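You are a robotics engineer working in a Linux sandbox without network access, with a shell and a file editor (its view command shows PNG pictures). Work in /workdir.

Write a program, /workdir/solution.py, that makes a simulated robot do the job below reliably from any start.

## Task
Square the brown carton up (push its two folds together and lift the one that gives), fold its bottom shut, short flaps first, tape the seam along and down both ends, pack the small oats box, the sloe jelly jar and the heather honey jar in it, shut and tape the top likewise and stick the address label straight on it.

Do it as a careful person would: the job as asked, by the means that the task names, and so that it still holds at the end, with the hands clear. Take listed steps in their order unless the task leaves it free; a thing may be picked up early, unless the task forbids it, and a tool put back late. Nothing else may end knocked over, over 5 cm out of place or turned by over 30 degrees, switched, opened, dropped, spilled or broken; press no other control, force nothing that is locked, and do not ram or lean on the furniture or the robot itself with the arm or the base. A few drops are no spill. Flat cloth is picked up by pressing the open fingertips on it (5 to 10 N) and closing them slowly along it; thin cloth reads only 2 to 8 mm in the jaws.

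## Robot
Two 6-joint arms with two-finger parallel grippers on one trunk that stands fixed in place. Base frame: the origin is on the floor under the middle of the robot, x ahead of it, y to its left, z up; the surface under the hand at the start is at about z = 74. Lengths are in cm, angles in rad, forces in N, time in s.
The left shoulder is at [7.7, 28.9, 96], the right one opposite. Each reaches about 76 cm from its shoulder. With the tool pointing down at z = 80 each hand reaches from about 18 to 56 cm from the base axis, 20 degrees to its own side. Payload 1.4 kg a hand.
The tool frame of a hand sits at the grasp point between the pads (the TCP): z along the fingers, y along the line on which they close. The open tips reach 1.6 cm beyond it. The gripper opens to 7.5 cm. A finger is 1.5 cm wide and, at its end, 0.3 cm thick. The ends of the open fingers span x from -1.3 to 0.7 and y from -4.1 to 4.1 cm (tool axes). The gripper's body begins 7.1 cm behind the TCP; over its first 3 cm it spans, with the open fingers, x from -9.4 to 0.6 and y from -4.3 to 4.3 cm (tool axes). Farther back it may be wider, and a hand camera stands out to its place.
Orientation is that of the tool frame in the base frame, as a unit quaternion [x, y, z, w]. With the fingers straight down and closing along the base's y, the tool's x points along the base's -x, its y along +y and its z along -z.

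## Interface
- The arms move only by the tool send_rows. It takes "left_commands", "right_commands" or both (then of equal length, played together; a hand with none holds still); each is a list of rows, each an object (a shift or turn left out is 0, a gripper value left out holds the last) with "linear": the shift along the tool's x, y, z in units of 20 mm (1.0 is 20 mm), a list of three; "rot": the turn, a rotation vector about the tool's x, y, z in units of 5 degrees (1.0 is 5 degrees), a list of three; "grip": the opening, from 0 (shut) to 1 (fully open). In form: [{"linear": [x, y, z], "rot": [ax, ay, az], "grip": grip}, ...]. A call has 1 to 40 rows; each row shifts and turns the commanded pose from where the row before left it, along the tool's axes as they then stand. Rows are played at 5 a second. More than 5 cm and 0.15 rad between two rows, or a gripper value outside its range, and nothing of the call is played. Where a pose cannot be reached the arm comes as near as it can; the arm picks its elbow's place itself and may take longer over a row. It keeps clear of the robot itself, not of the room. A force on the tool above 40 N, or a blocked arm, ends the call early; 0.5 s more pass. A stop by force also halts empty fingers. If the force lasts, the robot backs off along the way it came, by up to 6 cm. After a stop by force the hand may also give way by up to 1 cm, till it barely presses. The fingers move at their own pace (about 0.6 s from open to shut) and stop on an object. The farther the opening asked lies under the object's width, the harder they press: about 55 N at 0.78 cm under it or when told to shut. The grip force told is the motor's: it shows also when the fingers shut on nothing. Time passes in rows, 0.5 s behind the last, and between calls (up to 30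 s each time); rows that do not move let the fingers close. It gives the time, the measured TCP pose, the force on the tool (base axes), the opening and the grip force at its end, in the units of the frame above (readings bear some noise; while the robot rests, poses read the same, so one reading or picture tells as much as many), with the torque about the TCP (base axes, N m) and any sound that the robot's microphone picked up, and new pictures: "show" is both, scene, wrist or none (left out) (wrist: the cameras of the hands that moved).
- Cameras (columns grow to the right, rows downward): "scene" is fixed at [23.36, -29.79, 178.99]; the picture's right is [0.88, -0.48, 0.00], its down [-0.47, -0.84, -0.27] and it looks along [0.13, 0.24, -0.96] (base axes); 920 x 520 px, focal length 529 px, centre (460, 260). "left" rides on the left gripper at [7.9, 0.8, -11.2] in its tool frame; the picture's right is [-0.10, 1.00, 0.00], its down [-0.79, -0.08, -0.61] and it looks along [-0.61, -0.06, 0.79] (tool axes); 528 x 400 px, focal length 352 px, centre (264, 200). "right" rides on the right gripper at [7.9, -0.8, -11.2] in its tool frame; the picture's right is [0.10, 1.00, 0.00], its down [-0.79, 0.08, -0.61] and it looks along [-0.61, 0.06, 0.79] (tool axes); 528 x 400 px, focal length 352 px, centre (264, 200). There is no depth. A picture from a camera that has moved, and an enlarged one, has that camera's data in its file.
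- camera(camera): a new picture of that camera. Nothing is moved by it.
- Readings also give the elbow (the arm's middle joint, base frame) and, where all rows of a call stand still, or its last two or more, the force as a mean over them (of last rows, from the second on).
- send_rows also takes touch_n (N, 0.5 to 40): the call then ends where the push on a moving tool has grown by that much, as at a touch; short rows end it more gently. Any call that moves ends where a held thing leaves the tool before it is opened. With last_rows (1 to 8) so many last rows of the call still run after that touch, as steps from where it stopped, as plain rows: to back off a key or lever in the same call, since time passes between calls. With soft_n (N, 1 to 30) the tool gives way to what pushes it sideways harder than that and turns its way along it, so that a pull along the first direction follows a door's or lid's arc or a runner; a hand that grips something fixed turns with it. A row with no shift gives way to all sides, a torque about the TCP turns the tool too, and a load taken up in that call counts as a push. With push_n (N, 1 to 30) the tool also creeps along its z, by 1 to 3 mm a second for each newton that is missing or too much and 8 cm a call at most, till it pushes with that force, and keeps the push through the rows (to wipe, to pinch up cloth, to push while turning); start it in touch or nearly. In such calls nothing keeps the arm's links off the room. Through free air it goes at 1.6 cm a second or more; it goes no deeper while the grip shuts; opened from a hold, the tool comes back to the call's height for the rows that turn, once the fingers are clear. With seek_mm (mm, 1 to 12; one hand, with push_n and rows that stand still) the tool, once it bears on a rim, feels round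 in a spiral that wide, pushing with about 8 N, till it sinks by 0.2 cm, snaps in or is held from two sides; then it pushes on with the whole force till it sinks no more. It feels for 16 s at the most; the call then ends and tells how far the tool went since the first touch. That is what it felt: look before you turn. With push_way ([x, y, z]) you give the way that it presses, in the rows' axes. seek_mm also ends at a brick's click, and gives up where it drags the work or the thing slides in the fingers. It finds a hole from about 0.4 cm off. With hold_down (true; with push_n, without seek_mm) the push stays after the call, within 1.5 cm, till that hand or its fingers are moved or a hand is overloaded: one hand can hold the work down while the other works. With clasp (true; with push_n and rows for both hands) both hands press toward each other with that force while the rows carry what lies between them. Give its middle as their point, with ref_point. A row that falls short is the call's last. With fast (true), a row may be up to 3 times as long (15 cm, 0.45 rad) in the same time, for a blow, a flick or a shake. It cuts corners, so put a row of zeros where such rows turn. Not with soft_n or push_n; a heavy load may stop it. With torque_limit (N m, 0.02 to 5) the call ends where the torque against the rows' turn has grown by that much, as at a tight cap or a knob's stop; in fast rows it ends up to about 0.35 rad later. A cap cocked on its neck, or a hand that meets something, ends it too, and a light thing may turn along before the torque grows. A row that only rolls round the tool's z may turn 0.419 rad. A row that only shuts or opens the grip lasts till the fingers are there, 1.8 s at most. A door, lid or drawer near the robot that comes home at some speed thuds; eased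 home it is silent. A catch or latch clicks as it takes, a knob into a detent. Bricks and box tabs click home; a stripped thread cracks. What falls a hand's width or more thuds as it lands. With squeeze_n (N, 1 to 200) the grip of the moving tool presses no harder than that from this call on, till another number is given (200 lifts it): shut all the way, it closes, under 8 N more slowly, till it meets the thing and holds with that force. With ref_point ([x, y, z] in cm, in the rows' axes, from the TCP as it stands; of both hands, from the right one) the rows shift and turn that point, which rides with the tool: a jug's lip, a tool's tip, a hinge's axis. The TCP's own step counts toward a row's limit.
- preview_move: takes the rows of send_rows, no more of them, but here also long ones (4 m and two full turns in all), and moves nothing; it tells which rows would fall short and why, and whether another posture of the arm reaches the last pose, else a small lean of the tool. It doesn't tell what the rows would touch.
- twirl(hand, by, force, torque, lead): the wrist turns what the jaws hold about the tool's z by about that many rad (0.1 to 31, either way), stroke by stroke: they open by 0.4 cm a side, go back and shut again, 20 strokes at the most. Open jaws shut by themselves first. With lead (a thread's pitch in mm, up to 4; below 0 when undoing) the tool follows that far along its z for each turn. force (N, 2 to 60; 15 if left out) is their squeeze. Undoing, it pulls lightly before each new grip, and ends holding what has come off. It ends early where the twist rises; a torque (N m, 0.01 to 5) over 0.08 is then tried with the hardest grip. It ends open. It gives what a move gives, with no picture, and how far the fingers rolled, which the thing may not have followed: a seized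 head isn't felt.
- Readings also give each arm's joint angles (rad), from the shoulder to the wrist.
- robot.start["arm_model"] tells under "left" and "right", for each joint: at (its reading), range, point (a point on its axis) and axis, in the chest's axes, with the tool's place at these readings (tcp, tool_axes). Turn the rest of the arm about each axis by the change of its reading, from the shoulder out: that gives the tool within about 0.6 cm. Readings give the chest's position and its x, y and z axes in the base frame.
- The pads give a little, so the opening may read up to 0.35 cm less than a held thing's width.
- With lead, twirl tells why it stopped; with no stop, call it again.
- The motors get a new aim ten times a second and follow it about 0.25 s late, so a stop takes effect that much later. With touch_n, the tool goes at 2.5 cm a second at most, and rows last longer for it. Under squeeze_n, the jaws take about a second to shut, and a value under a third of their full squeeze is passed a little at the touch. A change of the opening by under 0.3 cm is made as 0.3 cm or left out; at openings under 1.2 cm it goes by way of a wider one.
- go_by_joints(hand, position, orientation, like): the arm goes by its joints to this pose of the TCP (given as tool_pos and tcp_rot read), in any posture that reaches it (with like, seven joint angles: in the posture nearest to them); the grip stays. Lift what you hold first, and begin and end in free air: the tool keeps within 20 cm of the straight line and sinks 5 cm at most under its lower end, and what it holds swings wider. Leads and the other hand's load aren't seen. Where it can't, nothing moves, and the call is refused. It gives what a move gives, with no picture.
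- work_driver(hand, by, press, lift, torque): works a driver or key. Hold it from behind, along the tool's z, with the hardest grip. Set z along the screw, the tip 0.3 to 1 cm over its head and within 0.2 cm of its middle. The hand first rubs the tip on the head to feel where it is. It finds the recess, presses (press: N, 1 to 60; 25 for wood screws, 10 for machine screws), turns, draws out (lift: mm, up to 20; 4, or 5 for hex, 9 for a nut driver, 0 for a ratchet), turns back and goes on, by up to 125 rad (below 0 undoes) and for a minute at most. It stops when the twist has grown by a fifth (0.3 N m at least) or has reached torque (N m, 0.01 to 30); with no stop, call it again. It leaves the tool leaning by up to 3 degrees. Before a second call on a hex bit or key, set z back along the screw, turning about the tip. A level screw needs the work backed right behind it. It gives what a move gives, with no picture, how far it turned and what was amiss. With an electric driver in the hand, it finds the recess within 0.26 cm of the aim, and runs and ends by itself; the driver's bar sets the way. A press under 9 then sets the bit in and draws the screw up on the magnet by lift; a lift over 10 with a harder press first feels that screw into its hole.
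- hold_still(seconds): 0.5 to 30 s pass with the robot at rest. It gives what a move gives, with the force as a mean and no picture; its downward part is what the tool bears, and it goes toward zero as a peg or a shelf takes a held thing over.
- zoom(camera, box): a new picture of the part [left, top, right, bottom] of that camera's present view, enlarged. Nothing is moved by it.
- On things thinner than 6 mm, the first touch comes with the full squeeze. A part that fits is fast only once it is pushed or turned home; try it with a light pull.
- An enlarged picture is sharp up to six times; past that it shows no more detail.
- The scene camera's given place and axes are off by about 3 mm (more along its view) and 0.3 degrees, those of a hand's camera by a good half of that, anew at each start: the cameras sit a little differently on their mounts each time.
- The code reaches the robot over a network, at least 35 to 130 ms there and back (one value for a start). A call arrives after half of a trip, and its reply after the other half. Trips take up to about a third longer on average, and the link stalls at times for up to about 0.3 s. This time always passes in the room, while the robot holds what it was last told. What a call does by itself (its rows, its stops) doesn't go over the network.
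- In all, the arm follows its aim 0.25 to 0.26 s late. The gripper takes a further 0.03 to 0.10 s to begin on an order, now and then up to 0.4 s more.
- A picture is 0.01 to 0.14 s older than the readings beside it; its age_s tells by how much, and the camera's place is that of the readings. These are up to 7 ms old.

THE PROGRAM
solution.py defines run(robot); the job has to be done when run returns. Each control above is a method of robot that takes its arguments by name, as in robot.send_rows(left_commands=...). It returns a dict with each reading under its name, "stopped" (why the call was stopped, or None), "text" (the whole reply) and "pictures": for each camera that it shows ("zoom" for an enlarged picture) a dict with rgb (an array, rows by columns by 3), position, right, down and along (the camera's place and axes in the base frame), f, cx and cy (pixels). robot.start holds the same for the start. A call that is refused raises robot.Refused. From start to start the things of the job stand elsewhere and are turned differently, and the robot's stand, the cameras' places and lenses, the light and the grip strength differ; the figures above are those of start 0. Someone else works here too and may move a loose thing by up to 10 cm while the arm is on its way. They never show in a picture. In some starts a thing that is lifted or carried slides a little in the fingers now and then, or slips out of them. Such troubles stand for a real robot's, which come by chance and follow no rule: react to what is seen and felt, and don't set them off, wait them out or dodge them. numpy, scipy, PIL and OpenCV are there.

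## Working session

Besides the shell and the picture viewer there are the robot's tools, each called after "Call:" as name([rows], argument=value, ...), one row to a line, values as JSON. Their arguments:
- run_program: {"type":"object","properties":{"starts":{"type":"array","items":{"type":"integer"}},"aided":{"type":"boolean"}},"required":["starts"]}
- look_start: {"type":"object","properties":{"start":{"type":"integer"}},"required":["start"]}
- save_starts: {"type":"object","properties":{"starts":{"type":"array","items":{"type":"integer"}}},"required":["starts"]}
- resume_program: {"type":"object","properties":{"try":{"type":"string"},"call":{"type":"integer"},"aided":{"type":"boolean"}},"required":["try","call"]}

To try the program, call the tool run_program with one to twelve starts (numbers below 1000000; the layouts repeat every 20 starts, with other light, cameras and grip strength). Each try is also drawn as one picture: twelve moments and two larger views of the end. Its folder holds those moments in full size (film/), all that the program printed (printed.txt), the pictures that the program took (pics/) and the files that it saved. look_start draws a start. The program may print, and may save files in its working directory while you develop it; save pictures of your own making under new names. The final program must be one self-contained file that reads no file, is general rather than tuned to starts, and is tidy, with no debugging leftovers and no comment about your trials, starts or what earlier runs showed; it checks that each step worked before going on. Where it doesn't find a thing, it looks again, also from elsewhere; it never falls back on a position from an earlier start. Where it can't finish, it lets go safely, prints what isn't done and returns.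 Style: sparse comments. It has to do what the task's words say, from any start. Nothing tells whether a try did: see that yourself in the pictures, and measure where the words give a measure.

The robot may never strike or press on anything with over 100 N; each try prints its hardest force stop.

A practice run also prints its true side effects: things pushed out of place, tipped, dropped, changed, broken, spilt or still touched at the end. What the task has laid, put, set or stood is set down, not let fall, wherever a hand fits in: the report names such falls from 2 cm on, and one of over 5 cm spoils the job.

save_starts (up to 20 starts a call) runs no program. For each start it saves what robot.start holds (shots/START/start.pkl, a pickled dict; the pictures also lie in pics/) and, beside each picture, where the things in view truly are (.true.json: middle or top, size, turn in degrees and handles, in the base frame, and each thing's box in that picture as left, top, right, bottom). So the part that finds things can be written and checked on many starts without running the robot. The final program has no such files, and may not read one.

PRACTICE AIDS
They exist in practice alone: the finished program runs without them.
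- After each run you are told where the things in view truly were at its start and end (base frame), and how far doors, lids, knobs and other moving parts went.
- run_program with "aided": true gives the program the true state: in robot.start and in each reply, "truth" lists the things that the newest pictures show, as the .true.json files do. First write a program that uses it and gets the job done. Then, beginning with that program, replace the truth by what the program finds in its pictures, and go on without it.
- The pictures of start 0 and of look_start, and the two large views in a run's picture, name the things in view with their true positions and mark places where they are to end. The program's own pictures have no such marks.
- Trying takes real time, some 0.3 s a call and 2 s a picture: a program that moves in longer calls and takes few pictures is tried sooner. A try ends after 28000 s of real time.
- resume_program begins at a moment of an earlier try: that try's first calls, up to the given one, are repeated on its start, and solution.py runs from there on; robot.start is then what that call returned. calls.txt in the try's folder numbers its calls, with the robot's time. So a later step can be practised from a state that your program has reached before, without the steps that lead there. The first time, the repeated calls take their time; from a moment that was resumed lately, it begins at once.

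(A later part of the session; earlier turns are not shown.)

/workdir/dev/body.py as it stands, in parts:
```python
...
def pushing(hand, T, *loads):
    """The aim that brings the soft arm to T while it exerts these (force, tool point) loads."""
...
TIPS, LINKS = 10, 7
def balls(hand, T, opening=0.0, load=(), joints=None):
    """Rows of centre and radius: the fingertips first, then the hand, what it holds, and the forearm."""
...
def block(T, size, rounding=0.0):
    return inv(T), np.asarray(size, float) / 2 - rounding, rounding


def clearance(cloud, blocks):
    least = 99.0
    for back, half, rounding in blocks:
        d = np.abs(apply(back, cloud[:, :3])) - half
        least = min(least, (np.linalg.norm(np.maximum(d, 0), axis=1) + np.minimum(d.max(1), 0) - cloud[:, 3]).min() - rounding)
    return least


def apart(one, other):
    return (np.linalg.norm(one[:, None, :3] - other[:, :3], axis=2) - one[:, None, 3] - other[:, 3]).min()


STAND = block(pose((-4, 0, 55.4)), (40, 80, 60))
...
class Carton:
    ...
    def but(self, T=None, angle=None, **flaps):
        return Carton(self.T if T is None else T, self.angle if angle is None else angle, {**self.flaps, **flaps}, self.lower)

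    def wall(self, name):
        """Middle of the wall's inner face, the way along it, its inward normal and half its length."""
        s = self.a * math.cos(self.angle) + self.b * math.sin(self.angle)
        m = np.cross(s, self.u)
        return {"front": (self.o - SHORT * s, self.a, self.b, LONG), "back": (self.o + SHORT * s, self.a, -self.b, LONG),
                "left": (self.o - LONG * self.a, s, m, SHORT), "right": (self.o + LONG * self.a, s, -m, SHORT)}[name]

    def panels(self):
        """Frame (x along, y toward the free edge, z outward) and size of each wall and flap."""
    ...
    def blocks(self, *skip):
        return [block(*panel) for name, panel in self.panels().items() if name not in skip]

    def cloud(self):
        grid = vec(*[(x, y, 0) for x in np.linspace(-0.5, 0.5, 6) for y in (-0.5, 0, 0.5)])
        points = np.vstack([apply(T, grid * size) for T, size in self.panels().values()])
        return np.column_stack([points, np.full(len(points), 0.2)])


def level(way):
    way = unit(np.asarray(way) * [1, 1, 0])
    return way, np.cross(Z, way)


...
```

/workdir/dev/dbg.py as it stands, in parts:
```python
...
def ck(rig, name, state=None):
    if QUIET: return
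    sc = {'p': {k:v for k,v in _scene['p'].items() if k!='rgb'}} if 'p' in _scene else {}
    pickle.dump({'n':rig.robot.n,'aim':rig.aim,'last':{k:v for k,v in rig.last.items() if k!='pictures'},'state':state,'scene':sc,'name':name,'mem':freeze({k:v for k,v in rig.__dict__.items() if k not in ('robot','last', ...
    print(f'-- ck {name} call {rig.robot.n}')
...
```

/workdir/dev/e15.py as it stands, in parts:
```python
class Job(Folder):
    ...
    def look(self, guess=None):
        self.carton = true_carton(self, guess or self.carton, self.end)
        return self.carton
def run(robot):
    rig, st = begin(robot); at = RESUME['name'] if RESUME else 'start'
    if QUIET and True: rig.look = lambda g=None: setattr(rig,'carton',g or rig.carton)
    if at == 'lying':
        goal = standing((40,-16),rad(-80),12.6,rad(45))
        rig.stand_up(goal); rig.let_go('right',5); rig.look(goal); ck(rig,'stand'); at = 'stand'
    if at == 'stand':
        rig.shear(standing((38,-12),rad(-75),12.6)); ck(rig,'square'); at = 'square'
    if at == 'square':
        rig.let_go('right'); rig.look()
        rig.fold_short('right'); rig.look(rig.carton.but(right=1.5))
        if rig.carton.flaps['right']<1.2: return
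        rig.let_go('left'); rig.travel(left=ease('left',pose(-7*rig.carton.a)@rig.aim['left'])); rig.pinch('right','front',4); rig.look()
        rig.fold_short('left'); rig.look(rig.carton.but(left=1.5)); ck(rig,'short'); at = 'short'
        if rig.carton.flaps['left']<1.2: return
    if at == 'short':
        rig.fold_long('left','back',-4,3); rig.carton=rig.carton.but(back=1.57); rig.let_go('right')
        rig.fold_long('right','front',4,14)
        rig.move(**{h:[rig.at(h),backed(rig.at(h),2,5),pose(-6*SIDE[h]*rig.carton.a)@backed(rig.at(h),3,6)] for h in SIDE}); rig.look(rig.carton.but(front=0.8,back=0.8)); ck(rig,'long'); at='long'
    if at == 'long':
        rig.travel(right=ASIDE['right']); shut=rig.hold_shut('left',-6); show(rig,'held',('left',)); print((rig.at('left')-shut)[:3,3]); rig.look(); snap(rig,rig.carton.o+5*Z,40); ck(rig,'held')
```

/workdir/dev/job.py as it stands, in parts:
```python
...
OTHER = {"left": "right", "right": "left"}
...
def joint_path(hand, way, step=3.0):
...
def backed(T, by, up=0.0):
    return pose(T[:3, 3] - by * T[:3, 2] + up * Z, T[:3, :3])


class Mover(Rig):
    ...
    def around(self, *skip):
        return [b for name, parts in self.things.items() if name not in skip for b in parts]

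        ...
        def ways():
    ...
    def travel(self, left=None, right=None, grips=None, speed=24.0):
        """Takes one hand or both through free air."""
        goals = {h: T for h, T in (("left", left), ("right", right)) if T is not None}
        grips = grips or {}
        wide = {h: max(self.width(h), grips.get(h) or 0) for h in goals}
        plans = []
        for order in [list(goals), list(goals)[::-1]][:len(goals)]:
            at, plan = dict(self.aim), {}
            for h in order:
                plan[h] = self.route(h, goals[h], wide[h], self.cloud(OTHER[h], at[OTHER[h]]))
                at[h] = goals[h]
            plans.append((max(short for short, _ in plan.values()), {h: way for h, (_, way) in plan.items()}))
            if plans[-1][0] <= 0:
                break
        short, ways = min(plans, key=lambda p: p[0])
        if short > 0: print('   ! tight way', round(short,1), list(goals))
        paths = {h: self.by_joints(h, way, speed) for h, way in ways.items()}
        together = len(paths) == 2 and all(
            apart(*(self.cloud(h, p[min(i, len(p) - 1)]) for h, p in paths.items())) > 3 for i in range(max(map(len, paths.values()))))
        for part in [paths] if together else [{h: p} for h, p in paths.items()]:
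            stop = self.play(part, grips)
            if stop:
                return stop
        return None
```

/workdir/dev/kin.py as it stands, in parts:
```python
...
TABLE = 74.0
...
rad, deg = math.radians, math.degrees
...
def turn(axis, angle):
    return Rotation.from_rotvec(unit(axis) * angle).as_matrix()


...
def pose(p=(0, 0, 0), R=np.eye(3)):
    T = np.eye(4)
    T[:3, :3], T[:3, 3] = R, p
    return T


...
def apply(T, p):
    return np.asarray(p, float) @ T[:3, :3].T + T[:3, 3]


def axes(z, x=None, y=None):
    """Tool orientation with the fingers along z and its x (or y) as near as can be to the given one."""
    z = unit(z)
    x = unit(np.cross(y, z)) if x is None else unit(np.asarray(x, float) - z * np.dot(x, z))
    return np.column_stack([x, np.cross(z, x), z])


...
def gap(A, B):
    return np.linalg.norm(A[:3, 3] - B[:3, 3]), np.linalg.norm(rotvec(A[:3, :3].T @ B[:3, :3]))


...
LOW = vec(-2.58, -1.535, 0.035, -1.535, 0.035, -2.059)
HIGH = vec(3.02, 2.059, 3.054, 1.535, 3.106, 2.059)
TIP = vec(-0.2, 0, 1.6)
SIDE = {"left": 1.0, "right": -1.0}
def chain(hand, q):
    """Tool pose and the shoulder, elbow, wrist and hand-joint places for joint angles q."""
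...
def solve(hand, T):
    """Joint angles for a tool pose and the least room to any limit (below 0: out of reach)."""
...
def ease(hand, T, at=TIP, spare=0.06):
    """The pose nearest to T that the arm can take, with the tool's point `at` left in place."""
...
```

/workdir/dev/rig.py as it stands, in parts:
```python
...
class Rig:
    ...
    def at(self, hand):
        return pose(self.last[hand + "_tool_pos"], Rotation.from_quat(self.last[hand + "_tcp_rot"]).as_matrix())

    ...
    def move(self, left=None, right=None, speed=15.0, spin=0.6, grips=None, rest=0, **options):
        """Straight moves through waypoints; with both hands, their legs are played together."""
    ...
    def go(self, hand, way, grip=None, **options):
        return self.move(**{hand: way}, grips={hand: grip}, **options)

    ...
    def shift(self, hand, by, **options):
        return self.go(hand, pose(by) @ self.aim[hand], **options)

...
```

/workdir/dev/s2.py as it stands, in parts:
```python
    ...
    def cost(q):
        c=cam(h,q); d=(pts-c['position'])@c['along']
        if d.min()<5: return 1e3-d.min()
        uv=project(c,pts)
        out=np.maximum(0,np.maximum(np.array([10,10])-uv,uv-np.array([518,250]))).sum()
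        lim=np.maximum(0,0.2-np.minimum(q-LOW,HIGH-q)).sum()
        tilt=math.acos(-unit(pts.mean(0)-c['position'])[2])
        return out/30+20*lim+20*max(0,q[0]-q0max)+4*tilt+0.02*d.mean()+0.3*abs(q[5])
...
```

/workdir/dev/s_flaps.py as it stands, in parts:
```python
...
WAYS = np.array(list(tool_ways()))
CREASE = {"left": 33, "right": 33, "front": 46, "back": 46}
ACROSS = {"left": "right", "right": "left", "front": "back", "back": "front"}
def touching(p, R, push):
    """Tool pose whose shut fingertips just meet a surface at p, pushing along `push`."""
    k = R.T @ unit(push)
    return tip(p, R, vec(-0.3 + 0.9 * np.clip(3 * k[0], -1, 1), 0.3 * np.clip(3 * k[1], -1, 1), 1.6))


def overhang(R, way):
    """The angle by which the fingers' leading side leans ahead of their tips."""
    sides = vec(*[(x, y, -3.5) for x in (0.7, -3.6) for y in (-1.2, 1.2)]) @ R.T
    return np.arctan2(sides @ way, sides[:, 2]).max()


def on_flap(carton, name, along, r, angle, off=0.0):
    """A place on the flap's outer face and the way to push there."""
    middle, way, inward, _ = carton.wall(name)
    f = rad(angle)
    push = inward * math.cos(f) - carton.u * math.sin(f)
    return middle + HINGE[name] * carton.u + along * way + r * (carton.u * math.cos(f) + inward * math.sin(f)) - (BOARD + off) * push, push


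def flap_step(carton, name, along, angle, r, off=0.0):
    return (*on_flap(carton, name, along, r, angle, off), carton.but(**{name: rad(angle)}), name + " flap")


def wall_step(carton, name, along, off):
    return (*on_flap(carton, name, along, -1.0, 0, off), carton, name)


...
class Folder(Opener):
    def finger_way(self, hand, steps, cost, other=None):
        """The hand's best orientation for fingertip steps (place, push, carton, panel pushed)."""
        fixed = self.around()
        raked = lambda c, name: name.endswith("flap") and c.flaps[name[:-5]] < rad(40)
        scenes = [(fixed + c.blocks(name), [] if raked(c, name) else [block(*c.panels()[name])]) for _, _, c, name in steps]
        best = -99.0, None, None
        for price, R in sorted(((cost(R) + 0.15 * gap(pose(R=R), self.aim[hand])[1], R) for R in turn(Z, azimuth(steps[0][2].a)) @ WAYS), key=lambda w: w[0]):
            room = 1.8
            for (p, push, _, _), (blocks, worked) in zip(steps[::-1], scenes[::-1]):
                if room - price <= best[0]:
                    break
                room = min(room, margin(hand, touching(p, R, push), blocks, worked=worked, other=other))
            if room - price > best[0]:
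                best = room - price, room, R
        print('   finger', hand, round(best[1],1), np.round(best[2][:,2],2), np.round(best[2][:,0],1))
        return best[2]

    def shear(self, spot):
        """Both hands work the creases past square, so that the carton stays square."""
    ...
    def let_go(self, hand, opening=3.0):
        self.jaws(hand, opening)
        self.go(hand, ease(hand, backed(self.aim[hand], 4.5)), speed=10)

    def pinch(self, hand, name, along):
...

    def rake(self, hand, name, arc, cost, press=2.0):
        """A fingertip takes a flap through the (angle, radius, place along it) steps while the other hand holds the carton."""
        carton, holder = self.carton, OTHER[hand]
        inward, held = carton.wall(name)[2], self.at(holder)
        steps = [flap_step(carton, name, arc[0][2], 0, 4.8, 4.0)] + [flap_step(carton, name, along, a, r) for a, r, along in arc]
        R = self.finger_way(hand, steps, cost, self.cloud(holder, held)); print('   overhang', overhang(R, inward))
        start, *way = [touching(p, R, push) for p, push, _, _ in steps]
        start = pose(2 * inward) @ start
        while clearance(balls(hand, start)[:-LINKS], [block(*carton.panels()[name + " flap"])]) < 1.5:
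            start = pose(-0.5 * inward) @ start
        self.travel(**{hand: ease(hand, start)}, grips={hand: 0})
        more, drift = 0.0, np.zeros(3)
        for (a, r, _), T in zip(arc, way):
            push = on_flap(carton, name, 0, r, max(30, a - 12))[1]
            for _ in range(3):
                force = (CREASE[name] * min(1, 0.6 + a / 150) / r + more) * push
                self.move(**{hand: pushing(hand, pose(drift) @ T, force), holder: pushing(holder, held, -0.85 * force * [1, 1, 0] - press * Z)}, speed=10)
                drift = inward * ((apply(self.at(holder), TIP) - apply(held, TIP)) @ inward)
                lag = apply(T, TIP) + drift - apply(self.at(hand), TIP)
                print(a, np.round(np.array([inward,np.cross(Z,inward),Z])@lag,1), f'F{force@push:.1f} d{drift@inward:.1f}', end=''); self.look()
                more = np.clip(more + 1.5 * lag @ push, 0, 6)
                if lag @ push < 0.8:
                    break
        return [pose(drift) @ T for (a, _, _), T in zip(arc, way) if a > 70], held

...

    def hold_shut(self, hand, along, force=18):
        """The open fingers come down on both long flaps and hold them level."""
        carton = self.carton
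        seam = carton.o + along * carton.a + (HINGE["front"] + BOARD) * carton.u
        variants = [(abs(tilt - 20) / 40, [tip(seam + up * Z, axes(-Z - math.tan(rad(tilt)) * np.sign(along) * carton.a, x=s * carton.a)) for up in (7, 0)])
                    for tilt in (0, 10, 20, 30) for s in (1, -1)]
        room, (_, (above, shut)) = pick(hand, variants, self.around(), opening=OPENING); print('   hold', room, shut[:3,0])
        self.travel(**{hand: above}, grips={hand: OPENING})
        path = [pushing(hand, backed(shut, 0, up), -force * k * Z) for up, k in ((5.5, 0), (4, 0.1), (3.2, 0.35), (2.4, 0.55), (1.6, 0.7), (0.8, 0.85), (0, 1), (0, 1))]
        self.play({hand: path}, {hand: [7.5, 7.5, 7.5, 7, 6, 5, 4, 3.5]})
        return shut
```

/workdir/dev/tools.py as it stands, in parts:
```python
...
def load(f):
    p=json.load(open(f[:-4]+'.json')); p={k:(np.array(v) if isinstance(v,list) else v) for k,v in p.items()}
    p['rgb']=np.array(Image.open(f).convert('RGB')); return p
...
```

```bash
cd /workdir/dev; python3 - <<'E'
s=open('s_flaps.py').read()
i=s.index("    def rake("); j=s.index("    def hold_shut(")
s=s[:i]+'''    def rake(self, hand, name, arc, tilt):
        """A fingertip takes a flap through the (angle, radius, place along it) steps while the other hand holds the carton."""
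        carton, holder = self.carton, OTHER[hand]
        inward, held = carton.wall(name)[2], self.at(holder)
        steps = [flap_step(carton, name, arc[0][2], 0, 4.8, 3.0)] + [flap_step(carton, name, along, a, r) for a, r, along in arc]
        R = self.finger_way(hand, steps, leaning(carton, hand, tilt), self.cloud(holder, held))
        start, *way = [touching(p, turn(np.cross(Z, inward), rad(max(0, deg(c.flaps[name]) - 135) / 3)) @ R, push) for p, push, c, _ in steps]
        start = pose(inward) @ start
        while clearance(balls(hand, start)[:-LINKS], [block(*carton.panels()[name + " flap"])]) < 1.5:
            start = pose(-0.5 * inward) @ start
        self.travel(**{hand: ease(hand, start)}, grips={hand: 0})
        more, brace, drift = 0.0, np.zeros(3), np.zeros(3)
        for (a, r, _), T in zip(arc, way):
            push = on_flap(carton, name, 0, r, max(30, a - 12))[1]
            for _ in range(3):
                force = (CREASE[name] * min(1.25, 0.6 + a / 200) / r + more) * push
                self.move(**{hand: pushing(hand, pose(drift) @ T, force), holder: pushing(holder, held, brace - force * [1, 1, 0] - 2 * Z)}, speed=10)
                drift = inward * ((apply(self.at(holder), TIP) - apply(held, TIP)) @ inward)
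                lag = apply(T, TIP) + drift - apply(self.at(hand), TIP)
                print(a, np.round(np.array([inward,np.cross(Z,inward),Z])@lag,1), f'F{force@push:.1f} d{drift@inward:.1f}', end=''); self.look()
                more, brace = np.clip(more + 1.5 * lag @ push, 0, 4), 0.6 * brace - drift
                if lag @ push < 0.8:
                    break
        way = [pose(drift) @ T for (a, _, _), T in zip(arc, way) if a > 55]
        self.move(**{hand: way[-2::-1] + [backed(way[0], 0, 4)], holder: held}, speed=15)

    def fold_short(self, hand):
        """While the other hand pinches the front flap, a fingertip folds the short flap far in, so that it stays level.
        It pushes beside the front flap, or the carton would shear."""
        self.carton = self.carton.but(angle=math.pi / 2)
        self.rake(hand, hand, [(42, 6.4, -5.7), (62, 6.0, -5.5), (80, 5.5, -5.2), (100, 5.1, -5), (128, 4.9, -5), (168, 4.9, -5)], 0)

    def fold_long(self, hand, name, along):
        self.rake(hand, name, [(42, 6.0, along), (60, 5.6, along), (76, 5.3, along), (92, 5.0, along)], 24)

    def back_up(self, hand, name):
        """Sets a fingertip against a wall."""
        steps = [wall_step(self.carton, name, 0, off) for off in (2.0, 0)]
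        R = self.finger_way(hand, steps, leaning(self.carton, hand, 30), self.cloud(OTHER[hand]))
        near, held = [touching(p, R, push) for p, push, _, _ in steps]
        self.travel(**{hand: near}, grips={hand: 0})
        self.go(hand, held, speed=8)

'''+s[j:]
s=s.replace("def finger_way(self, hand, steps, cost, other=None):","def finger_way(self, hand, steps, wanted, other=None):").replace("cost(R) + 0.15 * gap(pose(R=R), self.aim[hand])[1]","3.5 * gap(pose(R=R), pose(R=wanted))[1]")
i=s.index("def overhang("); j=s.index("def on_flap(")
s=s[:i]+'''def leaning(carton, hand, tilt):
    """Fingers down, camera toward the robot, and the hand leant to its own side."""
    return axes(-Z + math.tan(rad(tilt)) * SIDE[hand] * carton.a, x=-carton.b)


'''+s[j:]
s=s.replace('"left": 33, "right": 33, "front": 46, "back": 46','"left": 34, "right": 34, "front": 48, "back": 48')
open('s_flaps.py','w').write(s)
s=open('e15.py').read()
i=s.index("    if at == 'short':"); j=s.index("    if at == 'long':")
s=s[:i]+'''    if at == 'short':
        rig.let_go('right'); rig.travel(right=ease('right',pose(7*rig.carton.a)@rig.aim['right'])); rig.look(); rig.pinch('left','front',-3)
        rig.fold_long('right','back',2); rig.look(rig.carton.but(back=0.8)); rig.back_up('right','back'); rig.let_go('left'); rig.look()
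        rig.fold_long('left','front',0); rig.shift('right',2*rig.carton.b); rig.look(rig.carton.but(front=0.8,back=0.8)); ck(rig,'long'); at='long'
'''+s[j:]
s=s.replace("rig.pinch('right','front',4)","rig.pinch('right','front',6)")
open('e15.py','w').write(s)
E
./build.sh kin.py rig.py body.py job.py s_open.py s_flaps.py dbg.py resume.py e15.py; python3 mock.py 7 2>&1 | grep -o "finger.*\|overh.*\|!.*\|pinch.*\|.*Error.*\|hold.*\|mock.*"
```

```text
built
finger right -0.2 [ 0.  0. -1.] [-1.  -0.3  0. ]
pinch 2.0
finger left -0.5 [ 0.18 -0.1  -0.98] [-0.9 -0.3 -0.1]
pinch 2.0
finger right 0.0 [ 0.26  0.48 -0.84] [-0.9 -0.2 -0.4]
! tight way 0.0 ['right']
finger right -0.1 [ 0.18  0.33 -0.93] [-0.9 -0.2 -0.3]
! tight way 2.4 ['right']
finger left 0.4 [ 0.61 -0.33 -0.72] [-0.8 -0.4 -0.5]
! tight way 0.2 ['left']
hold 2.0 [-0.24  0.83 -0.5 ]
mock time 78 calls 51
```

```bash
cd /workdir/dev; cat >> dbg.py <<'E'

def why(hand, T, blocks=(), opening=0.0, load=(), worked=(), other=None):
    q, room = solve(hand, T); joints = chain(hand, q)[1]; cloud = balls(hand, T, opening, load, joints)
    upper = np.column_stack([np.linspace(joints[0], joints[1], 8), [4.1] * 8])
    d = {'j%d'%np.argmin(np.minimum(q-LOW,HIGH-q)) if room>=np.minimum(q-LOW,HIGH-q).min()-1e-9 else 'reach':30*room, 'stand':clearance(cloud,[STAND]), 'self':apart(cloud[:-5],upper), 'worked':1+clearance(cloud[TIPS:],worked), 'other':99 if other is None else apart(cloud,other)-1.5,
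         'table':1.0 + (cloud[TIPS:, 2] - cloud[TIPS:, 3]).min() - TABLE}
    for i,b in enumerate(blocks): d['b%d'%(i-len(blocks))] = clearance(cloud,[b])
    k = min(d,key=d.get); return f'{k}:{d[k]:.1f}'
E
python3 - <<'E'
s=open('/workdir/dev/s_flaps.py').read()
s=s.replace("print('   finger', hand, round(best[1],1), np.round(best[2][:,2],2), np.round(best[2][:,0],1))","c=steps[0][2]; print('   finger', hand, c.T[:3,:3].T@best[2][:,2], c.T[:3,:3].T@best[2][:,0], *[why(hand, touching(p, best[2], push), b, worked=w, other=other) for (p,push,_,_),(b,w) in zip(steps,scenes)])")
open('/workdir/dev/s_flaps.py','w').write(s)
s=open('/workdir/dev/job.py').read()
s=s.replace("if short > 0: print('   ! tight way', round(short,1), list(goals))","if short > 0: print('   ! tight way', round(short,1), *[(h,min((why(h,T,self.around()+self.carton.blocks(),wide[h],self.load[h],other=self.cloud(OTHER[h])) for T in joint_path(h,[self.aim[h]]+w)),key=lambda t:float(t.split(':')[1]))) for h,w in ways.items()])")
open('/workdir/dev/job.py','w').write(s)
E
./build.sh kin.py rig.py body.py job.py s_open.py s_flaps.py dbg.py resume.py e15.py; python3 mock.py 7 2>&1 | grep -o "finger.*\|overh.*\|!.*\|pinch.*\|.*Error.*\|hold.*\|mock.*"
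```

```text
built
finger right [-0.01 -0.   -1.  ] [-0. -1.  0.] b-10:2.8 b-10:1.0 b-10:1.1 b-10:1.4 b-10:1.6 b-10:1.4 b-2:-0.2
pinch 2.0
finger left [ 0.14  0.14 -0.98] [ 0.01 -0.99 -0.14] b-10:3.0 b-10:0.8 b-10:0.8 b-10:0.8 b-10:0.5 b-10:0.2 b-5:-0.5
pinch 2.0
finger right [-0.39  0.38 -0.84] [-0.08 -0.92 -0.38] other:1.7 other:0.0 other:0.4 other:1.2 b-10:0.3
! tight way 0.0 ('right', 'b-8:1.4')
finger right [-0.27  0.26 -0.93] [-0.04 -0.96 -0.26] other:1.4 other:-0.1
! tight way 2.4 ('right', 'other:-0.6')
finger left [ 0.49  0.49 -0.73] [ 0.14 -0.86 -0.49] other:3.9 other:0.4 other:0.6 other:0.7 other:0.9
! tight way 0.2 ('left', 'b-11:1.3')
hold 2.0 [-0.24  0.83 -0.5 ]
mock time 78 calls 51
```

```bash
cd /workdir/dev; python3 - <<'E'
s=open('s_flaps.py').read()
s=s.replace("def rake(self, hand, name, arc, tilt):","def rake(self, hand, name, arc, tilt, backing=None):")
s=s.replace("inward, held = carton.wall(name)[2], self.at(holder)","inward, held = carton.wall(name)[2], self.at(holder) if backing is None else backing")
s=s.replace("        self.travel(**{hand: ease(hand, start)}, grips={hand: 0})\n","""        if backing is None:
            self.travel(**{hand: ease(hand, start)}, grips={hand: 0})
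        else:
            self.travel(**{hand: ease(hand, start), holder: ease(holder, pose(2 * inward) @ held)}, grips={hand: 0, holder: 0})
            self.go(holder, held, speed=8)
""")
i=s.index("    def fold_long("); j=s.index("    def hold_shut(")
s=s[:i]+'''    def fold_long(self, hand, name, backing=None):
        along = -SIDE[hand]
        self.rake(hand, name, [(42, 6.0, along), (60, 5.6, along), (76, 5.3, along), (92, 5.0, along)], 24, backing)

    def backing(self, hand, name):
        """A pose with the fingertips against this wall."""
        step = wall_step(self.carton, name, 0, 0)
        return touching(step[0], self.finger_way(hand, [step], leaning(self.carton, hand, 33)), step[1])

'''+s[j:]
open('s_flaps.py','w').write(s)
s=open('e15.py').read()
s=s.replace("rig.pinch('left','front',-3)","rig.pinch('left','front',-6)").replace("rig.fold_long('right','back',2); rig.look(rig.carton.but(back=0.8)); rig.back_up('right','back'); rig.let_go('left'); rig.look()","rig.fold_long('right','back'); rig.let_go('left'); rig.look(rig.carton.but(back=0.8))").replace("rig.fold_long('left','front',0)","rig.fold_long('left','front',rig.backing('right','back'))")
open('e15.py','w').write(s)
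E
./build.sh kin.py rig.py body.py job.py s_open.py s_flaps.py dbg.py resume.py e15.py; python3 mock.py 7 2>&1 | grep -o "finger.*\|overh.*\|!.*\|pinch.*\|.*Error.*\|hold.*\|mock.*" | tail -8
```

```text
built
pinch 2.0
finger left [ 0.14  0.14 -0.98] [ 0.01 -0.99 -0.14] b-10:3.0 b-10:0.8 b-10:0.8 b-10:0.8 b-10:0.5 b-10:0.2 b-5:-0.5
pinch 2.0
finger right [-0.27  0.26 -0.93] [-0.04 -0.96 -0.26] other:2.5 other:1.0 other:0.7 other:0.9 b-10:1.3
finger right [-0.55 -0.   -0.83] [-0. -1.  0.] b-8:0.4
finger left [ 0.38  0.38 -0.84] [ 0.08 -0.92 -0.38] other:4.8 worked:3.5 b-8:3.2 b-8:1.6 b-8:0.8
hold 2.0 [-0.24  0.83 -0.5 ]
mock time 77 calls 50
```

Call:
resume_program(try="039_start7", call=44, aided=true)

```text
start 7: the program ran to its end; ended at 237 s after 124 calls; force stops 0; side effects: none; picture: runs/048_start7/film.png
truly, at the start (base frame, cm): brown carton middle [38.3, -16.7, 74.2], turned -110.0 degrees; small oats box middle [46.3, 27.3, 75.8], turned 80.0 degrees; brown carton inside top [34.1, -15.2, 81.8], turned -110.0 degrees; sloe jelly jar middle [28.2, 15.1, 77.1], turned -118.0 degrees; heather honey jar middle [23.0, 27.1, 77.1], turned 69.0 degrees; address label middle [45.1, 9.6, 81.5], turned -124.0 degrees; brown carton left bottom flap middle [31.5, -10.5, 74.8], turned to 0.0 degrees (shut 90.0, open 0.0); brown carton front bottom flap middle [29.9, -13.7, 74.2], turned to 0.0 degrees (shut 90.0, open 0.0); brown carton left wall middle [39.5, -13.4, 74.8], turned to 2.0 degrees (shut 90.0, open 0.0); label feeder middle [47.3, 8.1, 77.7], turned -124.0 degrees; brown carton back bottom flap middle [24.8, -27.8, 75.1], turned to 0.0 degrees (shut 90.0, open 0.0); brown carton back wall middle [33.2, -30.8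, 75.1], turned to 178.0 degrees (shut 90.0, open 0.0); brown carton left top flap middle [47.5, -16.3, 74.8], turned to 0.0 degrees (shut 90.0, open 0.0); brown carton front top flap middle [46.6, -19.7, 74.2], turned to 0.0 degrees (shut 90.0, open 0.0); brown carton back top flap middle [41.6, -33.8, 75.1], turned to 0.0 degrees (shut 90.0, open 0.0)
truly, at the end (base frame, cm): brown carton middle [34.5, -10.0, 86.6], turned -111.0 degrees; brown carton inside top [41.7, -12.7, 91.1], turned -111.0 degrees; sloe jelly jar middle [28.2, 15.1, 77.1], turned -118.0 degrees; address label middle [45.1, 9.6, 81.5], turned -124.0 degrees; brown carton left bottom flap middle [44.6, -5.1, 93.5], turned to 55.7 degrees (shut 90.0, open 0.0); brown carton front bottom flap middle [34.5, -10.1, 95.5], turned to 0.5 degrees (shut 90.0, open 0.0); brown carton left wall middle [45.7, -2.1, 86.6], turned to 90.9 degrees (shut 90.0, open 0.0); brown carton back bottom flap middle [48.9, -15.2, 95.5], turned to 0.7 degrees (shut 90.0, open 0.0); brown carton right bottom flap middle [39.1, -19.5, 90.7], turned to 98.7 degrees (shut 90.0, open 0.0); brown carton back wall middle [49.0, -15.2, 86.6], turned to 89.1 degrees (shut 90.0, open 0.0); brown carton left top flap middle [45.7, -2.1, 78.2], turned to -1.1 degrees (shut 90.0, open 0.0); brown carton front top flap middle [34.5, -10.0, 77.8], turned to -0.4 degrees (shut 90.0, open 0.0); brown carton right wall middle [37.8, -23.1, 86.6], turned to 90.9 degrees (shut 90.0, open 0.0); label feeder middle [47.3, 8.1, 77.7], turned -124.0 degrees; brown carton back top flap middle [48.9, -15.2, 77.8], turned to 1.3 degrees (shut 90.0, open 0.0); brown carton right top flap middle [37.8, -23.1, 78.2], turned to -0.6 degrees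 (shut 90.0, open 0.0)
truly, parts that move: brown carton left bottom flap turns from 90 (shut) to 0 (open) degrees: 0 at the start, 0 to 94.1 on the way, 55.7 at the end; brown carton front bottom flap turns from 90 (shut) to 0 (open) degrees: 0 at the start, -3.6 to 8.7 on the way, 0.5 at the end; brown carton left wall turns from 90 (shut) to 0 (open) degrees: 2 at the start, 2 to 92.5 on the way, 90.9 at the end; brown carton back bottom flap turns from 90 (shut) to 0 (open) degrees: 0 at the start, 0 to 7.4 on the way, 0.7 at the end; brown carton back wall turns from 90 (shut) to 0 (open) degrees: 178 at the start, 87.5 to 178 on the way, 89.1 at the end; brown carton left top flap turns from 90 (shut) to 0 (open) degrees: 0 at the start, -1.3 to 0 on the way, -1.1 at the end; brown carton front top flap turns from 90 (shut) to 0 (open) degrees: 0 at the start, -4.9 to 12 on the way, -0.4 at the end; brown carton back top flap turns from 90 (shut) to 0 (open) degrees: 0 at the start, 0 to 5.5 on the way, 1.3 at the end
34.9 -11.   86.5] yaw-83  th88.2 kB=7 lB=56 rB=99
60 [ 3.1 -5.   1. ] F11.7 d1.3   o[ 34.9 -11.   86.5] yaw-83  th88.2 kB=7 lB=56 rB=99
76 [ 3.8 -5.  -0.1] F12.9 d1.3   o[ 34.9 -11.   86.5] yaw-83  th88.2 kB=7 lB=56 rB=99
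76 [ 3.8 -5.  -0.1] F12.9 d1.3   o[ 34.9 -11.   86.5] yaw-83  th88.2 kB=7 lB=56 rB=99
76 [ 3.8 -5.  -0.1] F12.9 d1.3   o[ 34.9 -11.   86.5] yaw-83  th88.2 kB=7 lB=56 rB=99
92 [ 5.1 -5.  -0.7] F14.2 d1.4   o[ 35.  -11.   86.6] yaw-83  th88.0 kB=7 lB=56 rB=99 fT=11
92 [ 5.1 -4.9 -0.7] F14.2 d1.3   o[ 35.  -11.   86.6] yaw-83  th88.0 kB=7 lB=56 rB=99 fT=11
92 [ 5.1 -4.9 -0.7] F14.2 d1.3   o[ 35.  -11.   86.6] yaw-83  th88.0 kB=7 lB=56 rB=99 fT=11
   o[33.6 -9.7 86.6] yaw-96  th89.5 lB=55 rB=99
   finger right [-0.54  0.   -0.84] [-0. -1. -0.] b-8:-0.1
   finger left [ 0.38  0.   -0.93] [-0. -1. -0.] b-5:3.8 b-5:3.3 b-5:2.4 b-8:1.2 b-5:0.2
42 [ 4.  -3.1  0.7] F6.5 d1.3   o[35.6 -9.4 86.6] yaw-112  th92.4 fB=8 lB=55 rB=99
42 [ 3.  -3.8  0.7] F10.5 d1.2   o[36.1 -9.3 86.6] yaw-115  th92.5 fB=8 lB=55 rB=99
42 [ 3.  -3.8  0.7] F10.5 d1.1   o[36.1 -9.2 86.6] yaw-115  th92.6 fB=8 lB=55 rB=99
60 [ 4.  -3.9 -0.8] F11.7 d1.1   o[36.1 -9.2 86.6] yaw-115  th92.6 fB=8 lB=55 rB=99
60 [ 4.  -3.9 -0.8] F11.7 d1.1   o[36.1 -9.2 86.6] yaw-115  th92.6 fB=8 lB=56 rB=99
60 [ 4.  -3.8 -0.8] F11.7 d1.1   o[36.1 -9.2 86.6] yaw-115  th92.6 fB=9 lB=56 rB=99
76 [ 4.8 -3.8 -2.2] F12.9 d1.3   o[36.1 -9.3 86.6] yaw-115  th92.5 fB=9 lB=56 rB=99
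76 [ 4.7 -3.8 -2.1] F12.9 d1.3   o[36.1 -9.3 86.6] yaw-115  th92.5 fB=9 lB=56 rB=99
76 [ 4.7 -3.8 -2. ] F12.9 d1.3   o[36.1 -9.3 86.6] yaw-115  th92.5 fB=9 lB=56 rB=99
92 [ 5.8 -3.6 -3.2] F14.2 d1.8   o[36.4 -9.4 86.6] yaw-116  th92.6 fB=9 lB=56 rB=99 kT=4
92 [ 5.9 -3.6 -3.3] F14.2 d2.0   o[36.5 -9.5 86.6] yaw-116  th92.5 fB=9 lB=56 rB=99 fT=-4 kT=5
92 [ 5.9 -3.6 -3.3] F14.2 d2.1   o[36.6 -9.5 86.6] yaw-115  th92.5 fB=9 lB=56 rB=99 fT=-5 kT=6
   o[37.5 -9.8 87.3] yaw-114  th92.2 fB=8 lB=56 rB=99
-- ck long call 163
   ! tight way 0.0 ('right', 'b-8:-1.4')
   hold 1.3659746401314443 [-0.35 -0.79  0.5 ]
   ! stop at 236.2 stopped in row 8 (left hand): the arm was blocked (hand on something outside); the commanded pose is now the measured one 
[236.2] held | l [ 40.6  -3.5 100.5] e[0. 0. 0.] r0.0 F[-3  2 -2] w4.11 STOP stopped in row 8 (left hand): the arm was blocked (hand on something outside); the commanded pose is now the m // stops so far: 1
[0.31 0.28 6.37]
   o[ 41.7 -12.6  86.6] yaw-111  th90.9 lB=56 rB=99
-- ck held call 168
```

```bash
cd /workdir; head -38 runs/048_start7/printed.txt | cut -c1-150
```

```text
   o[ 38.  -12.8  86.7] yaw-74  th84.8 
   finger right [-0. -0. -1.] [-0. -1.  0.] b-10:2.7 b-10:1.0 b-10:1.1 b-10:1.4 b-10:1.5 b-10:1.3 b-2:-0.2
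42 [0.5 0.2 0.3] F4.3 d-0.1   o[ 37.9 -12.2  86.6] yaw-74  th88.8 rB=35
62 [ 0.1  0.  -0.1] F5.6 d-0.1   o[ 37.9 -12.2  86.6] yaw-74  th88.8 rB=57
80 [-0.4 -0.3  0. ] F6.8 d-0.0   o[ 37.9 -12.2  86.6] yaw-74  th88.8 rB=79
100 [-0.1 -0.4  0.3] F7.8 d0.0   o[ 37.9 -12.2  86.6] yaw-74  th88.8 rB=102
128 [ 0.3 -0.3  0.5] F8.6 d0.1   o[ 38.  -12.5  86.6] yaw-74  th86.6 rB=130
168 [ 1.6 -0.1 -0.2] F8.7 d0.4   o[ 38.1 -14.5  86.7] yaw-74  th71.8 rB=172
   o[ 38.1 -14.4  86.6] yaw-74  th72.3 rB=172
   pinch 2.0
   o[ 38.2 -12.4  86.7] yaw-74  th87.2 rB=118
   finger left [ 0.    0.2  -0.98] [ 0.   -0.98 -0.2 ] b-10:2.5 j3:-0.4 other:0.5 b-10:0.9 b-10:0.6 b-10:0.1 b-10:-0.3
42 [1.8 0.2 0.4] F4.3 d0.0   o[ 38.3 -12.5  86.7] yaw-75  th87.1 lB=33 rB=118
42 [-0.5 -0.1  0.1] F6.4 d-0.0   o[ 38.3 -12.5  86.7] yaw-75  th87.1 lB=48 rB=118
62 [-0.9  0.1  0.3] F6.6 d0.0   o[ 38.3 -12.5  86.6] yaw-75  th87.4 fB=-4 lB=69 rB=109
   ! stop at 124.1 out of reach []
80 [-0.9  0.4 -0. ] F6.4 d0.0   o[ 38.3 -12.5  86.6] yaw-75  th87.4 fB=-4 lB=81 rB=105
   ! stop at 125.2 out of reach []
100 [-0.8  0.6 -1.8] F7.3 d0.1   o[ 38.3 -12.5  86.6] yaw-75  th87.4 fB=-4 lB=82 rB=105
   ! stop at 126.3 out of reach []
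100 [-0.8  0.6 -1.8] F10.0 d0.1   o[ 38.3 -12.5  86.6] yaw-75  th87.4 fB=-4 lB=82 rB=105
   ! stop at 127.5 out of reach []
100 [-0.8  0.6 -1.8] F11.3 d0.1   o[ 38.3 -12.5  86.6] yaw-75  th87.4 fB=-4 lB=82 rB=105
   ! stop at 128.6 out of reach []
128 [-1.6  0.5 -4. ] F12.6 d0.1   o[ 38.3 -12.5  86.6] yaw-75  th87.4 fB=-4 lB=82 rB=105
   ! stop at 129.7 out of reach []
128 [-1.6  0.5 -3.8] F12.6 d0.1   o[ 38.3 -12.5  86.6] yaw-75  th87.5 fB=-4 lB=83 rB=104
   ! stop at 130.8 out of reach []
128 [-1.4  0.4 -3.7] F12.6 d0.3   o[ 38.3 -12.5  86.6] yaw-75  th87.5 fB=-4 lB=85 rB=100
   ! stop at 132.0 out of reach []
168 [-4.1  0.2 -5.4] F12.7 d0.4   o[ 38.3 -12.5  86.6] yaw-75  th87.8 fB=-4 lB=87 rB=99
   ! stop at 133.2 out of reach []
168 [-4.   0.1 -5.3] F12.7 d0.4   o[ 38.3 -12.4  86.6] yaw-75  th87.9 fB=-4 lB=89 rB=99
   ! stop at 134.3 out of reach []
168 [-4.   0.1 -5.2] F12.7 d0.5   o[ 38.3 -12.5  86.6] yaw-75  th87.9 fB=-4 lB=89 rB=99
   ! stop at 135.6 out of reach []
   o[ 38.2 -12.5  86.6] yaw-75  th88.2 fB=-4 lB=94 rB=99
-- ck short call 98
```

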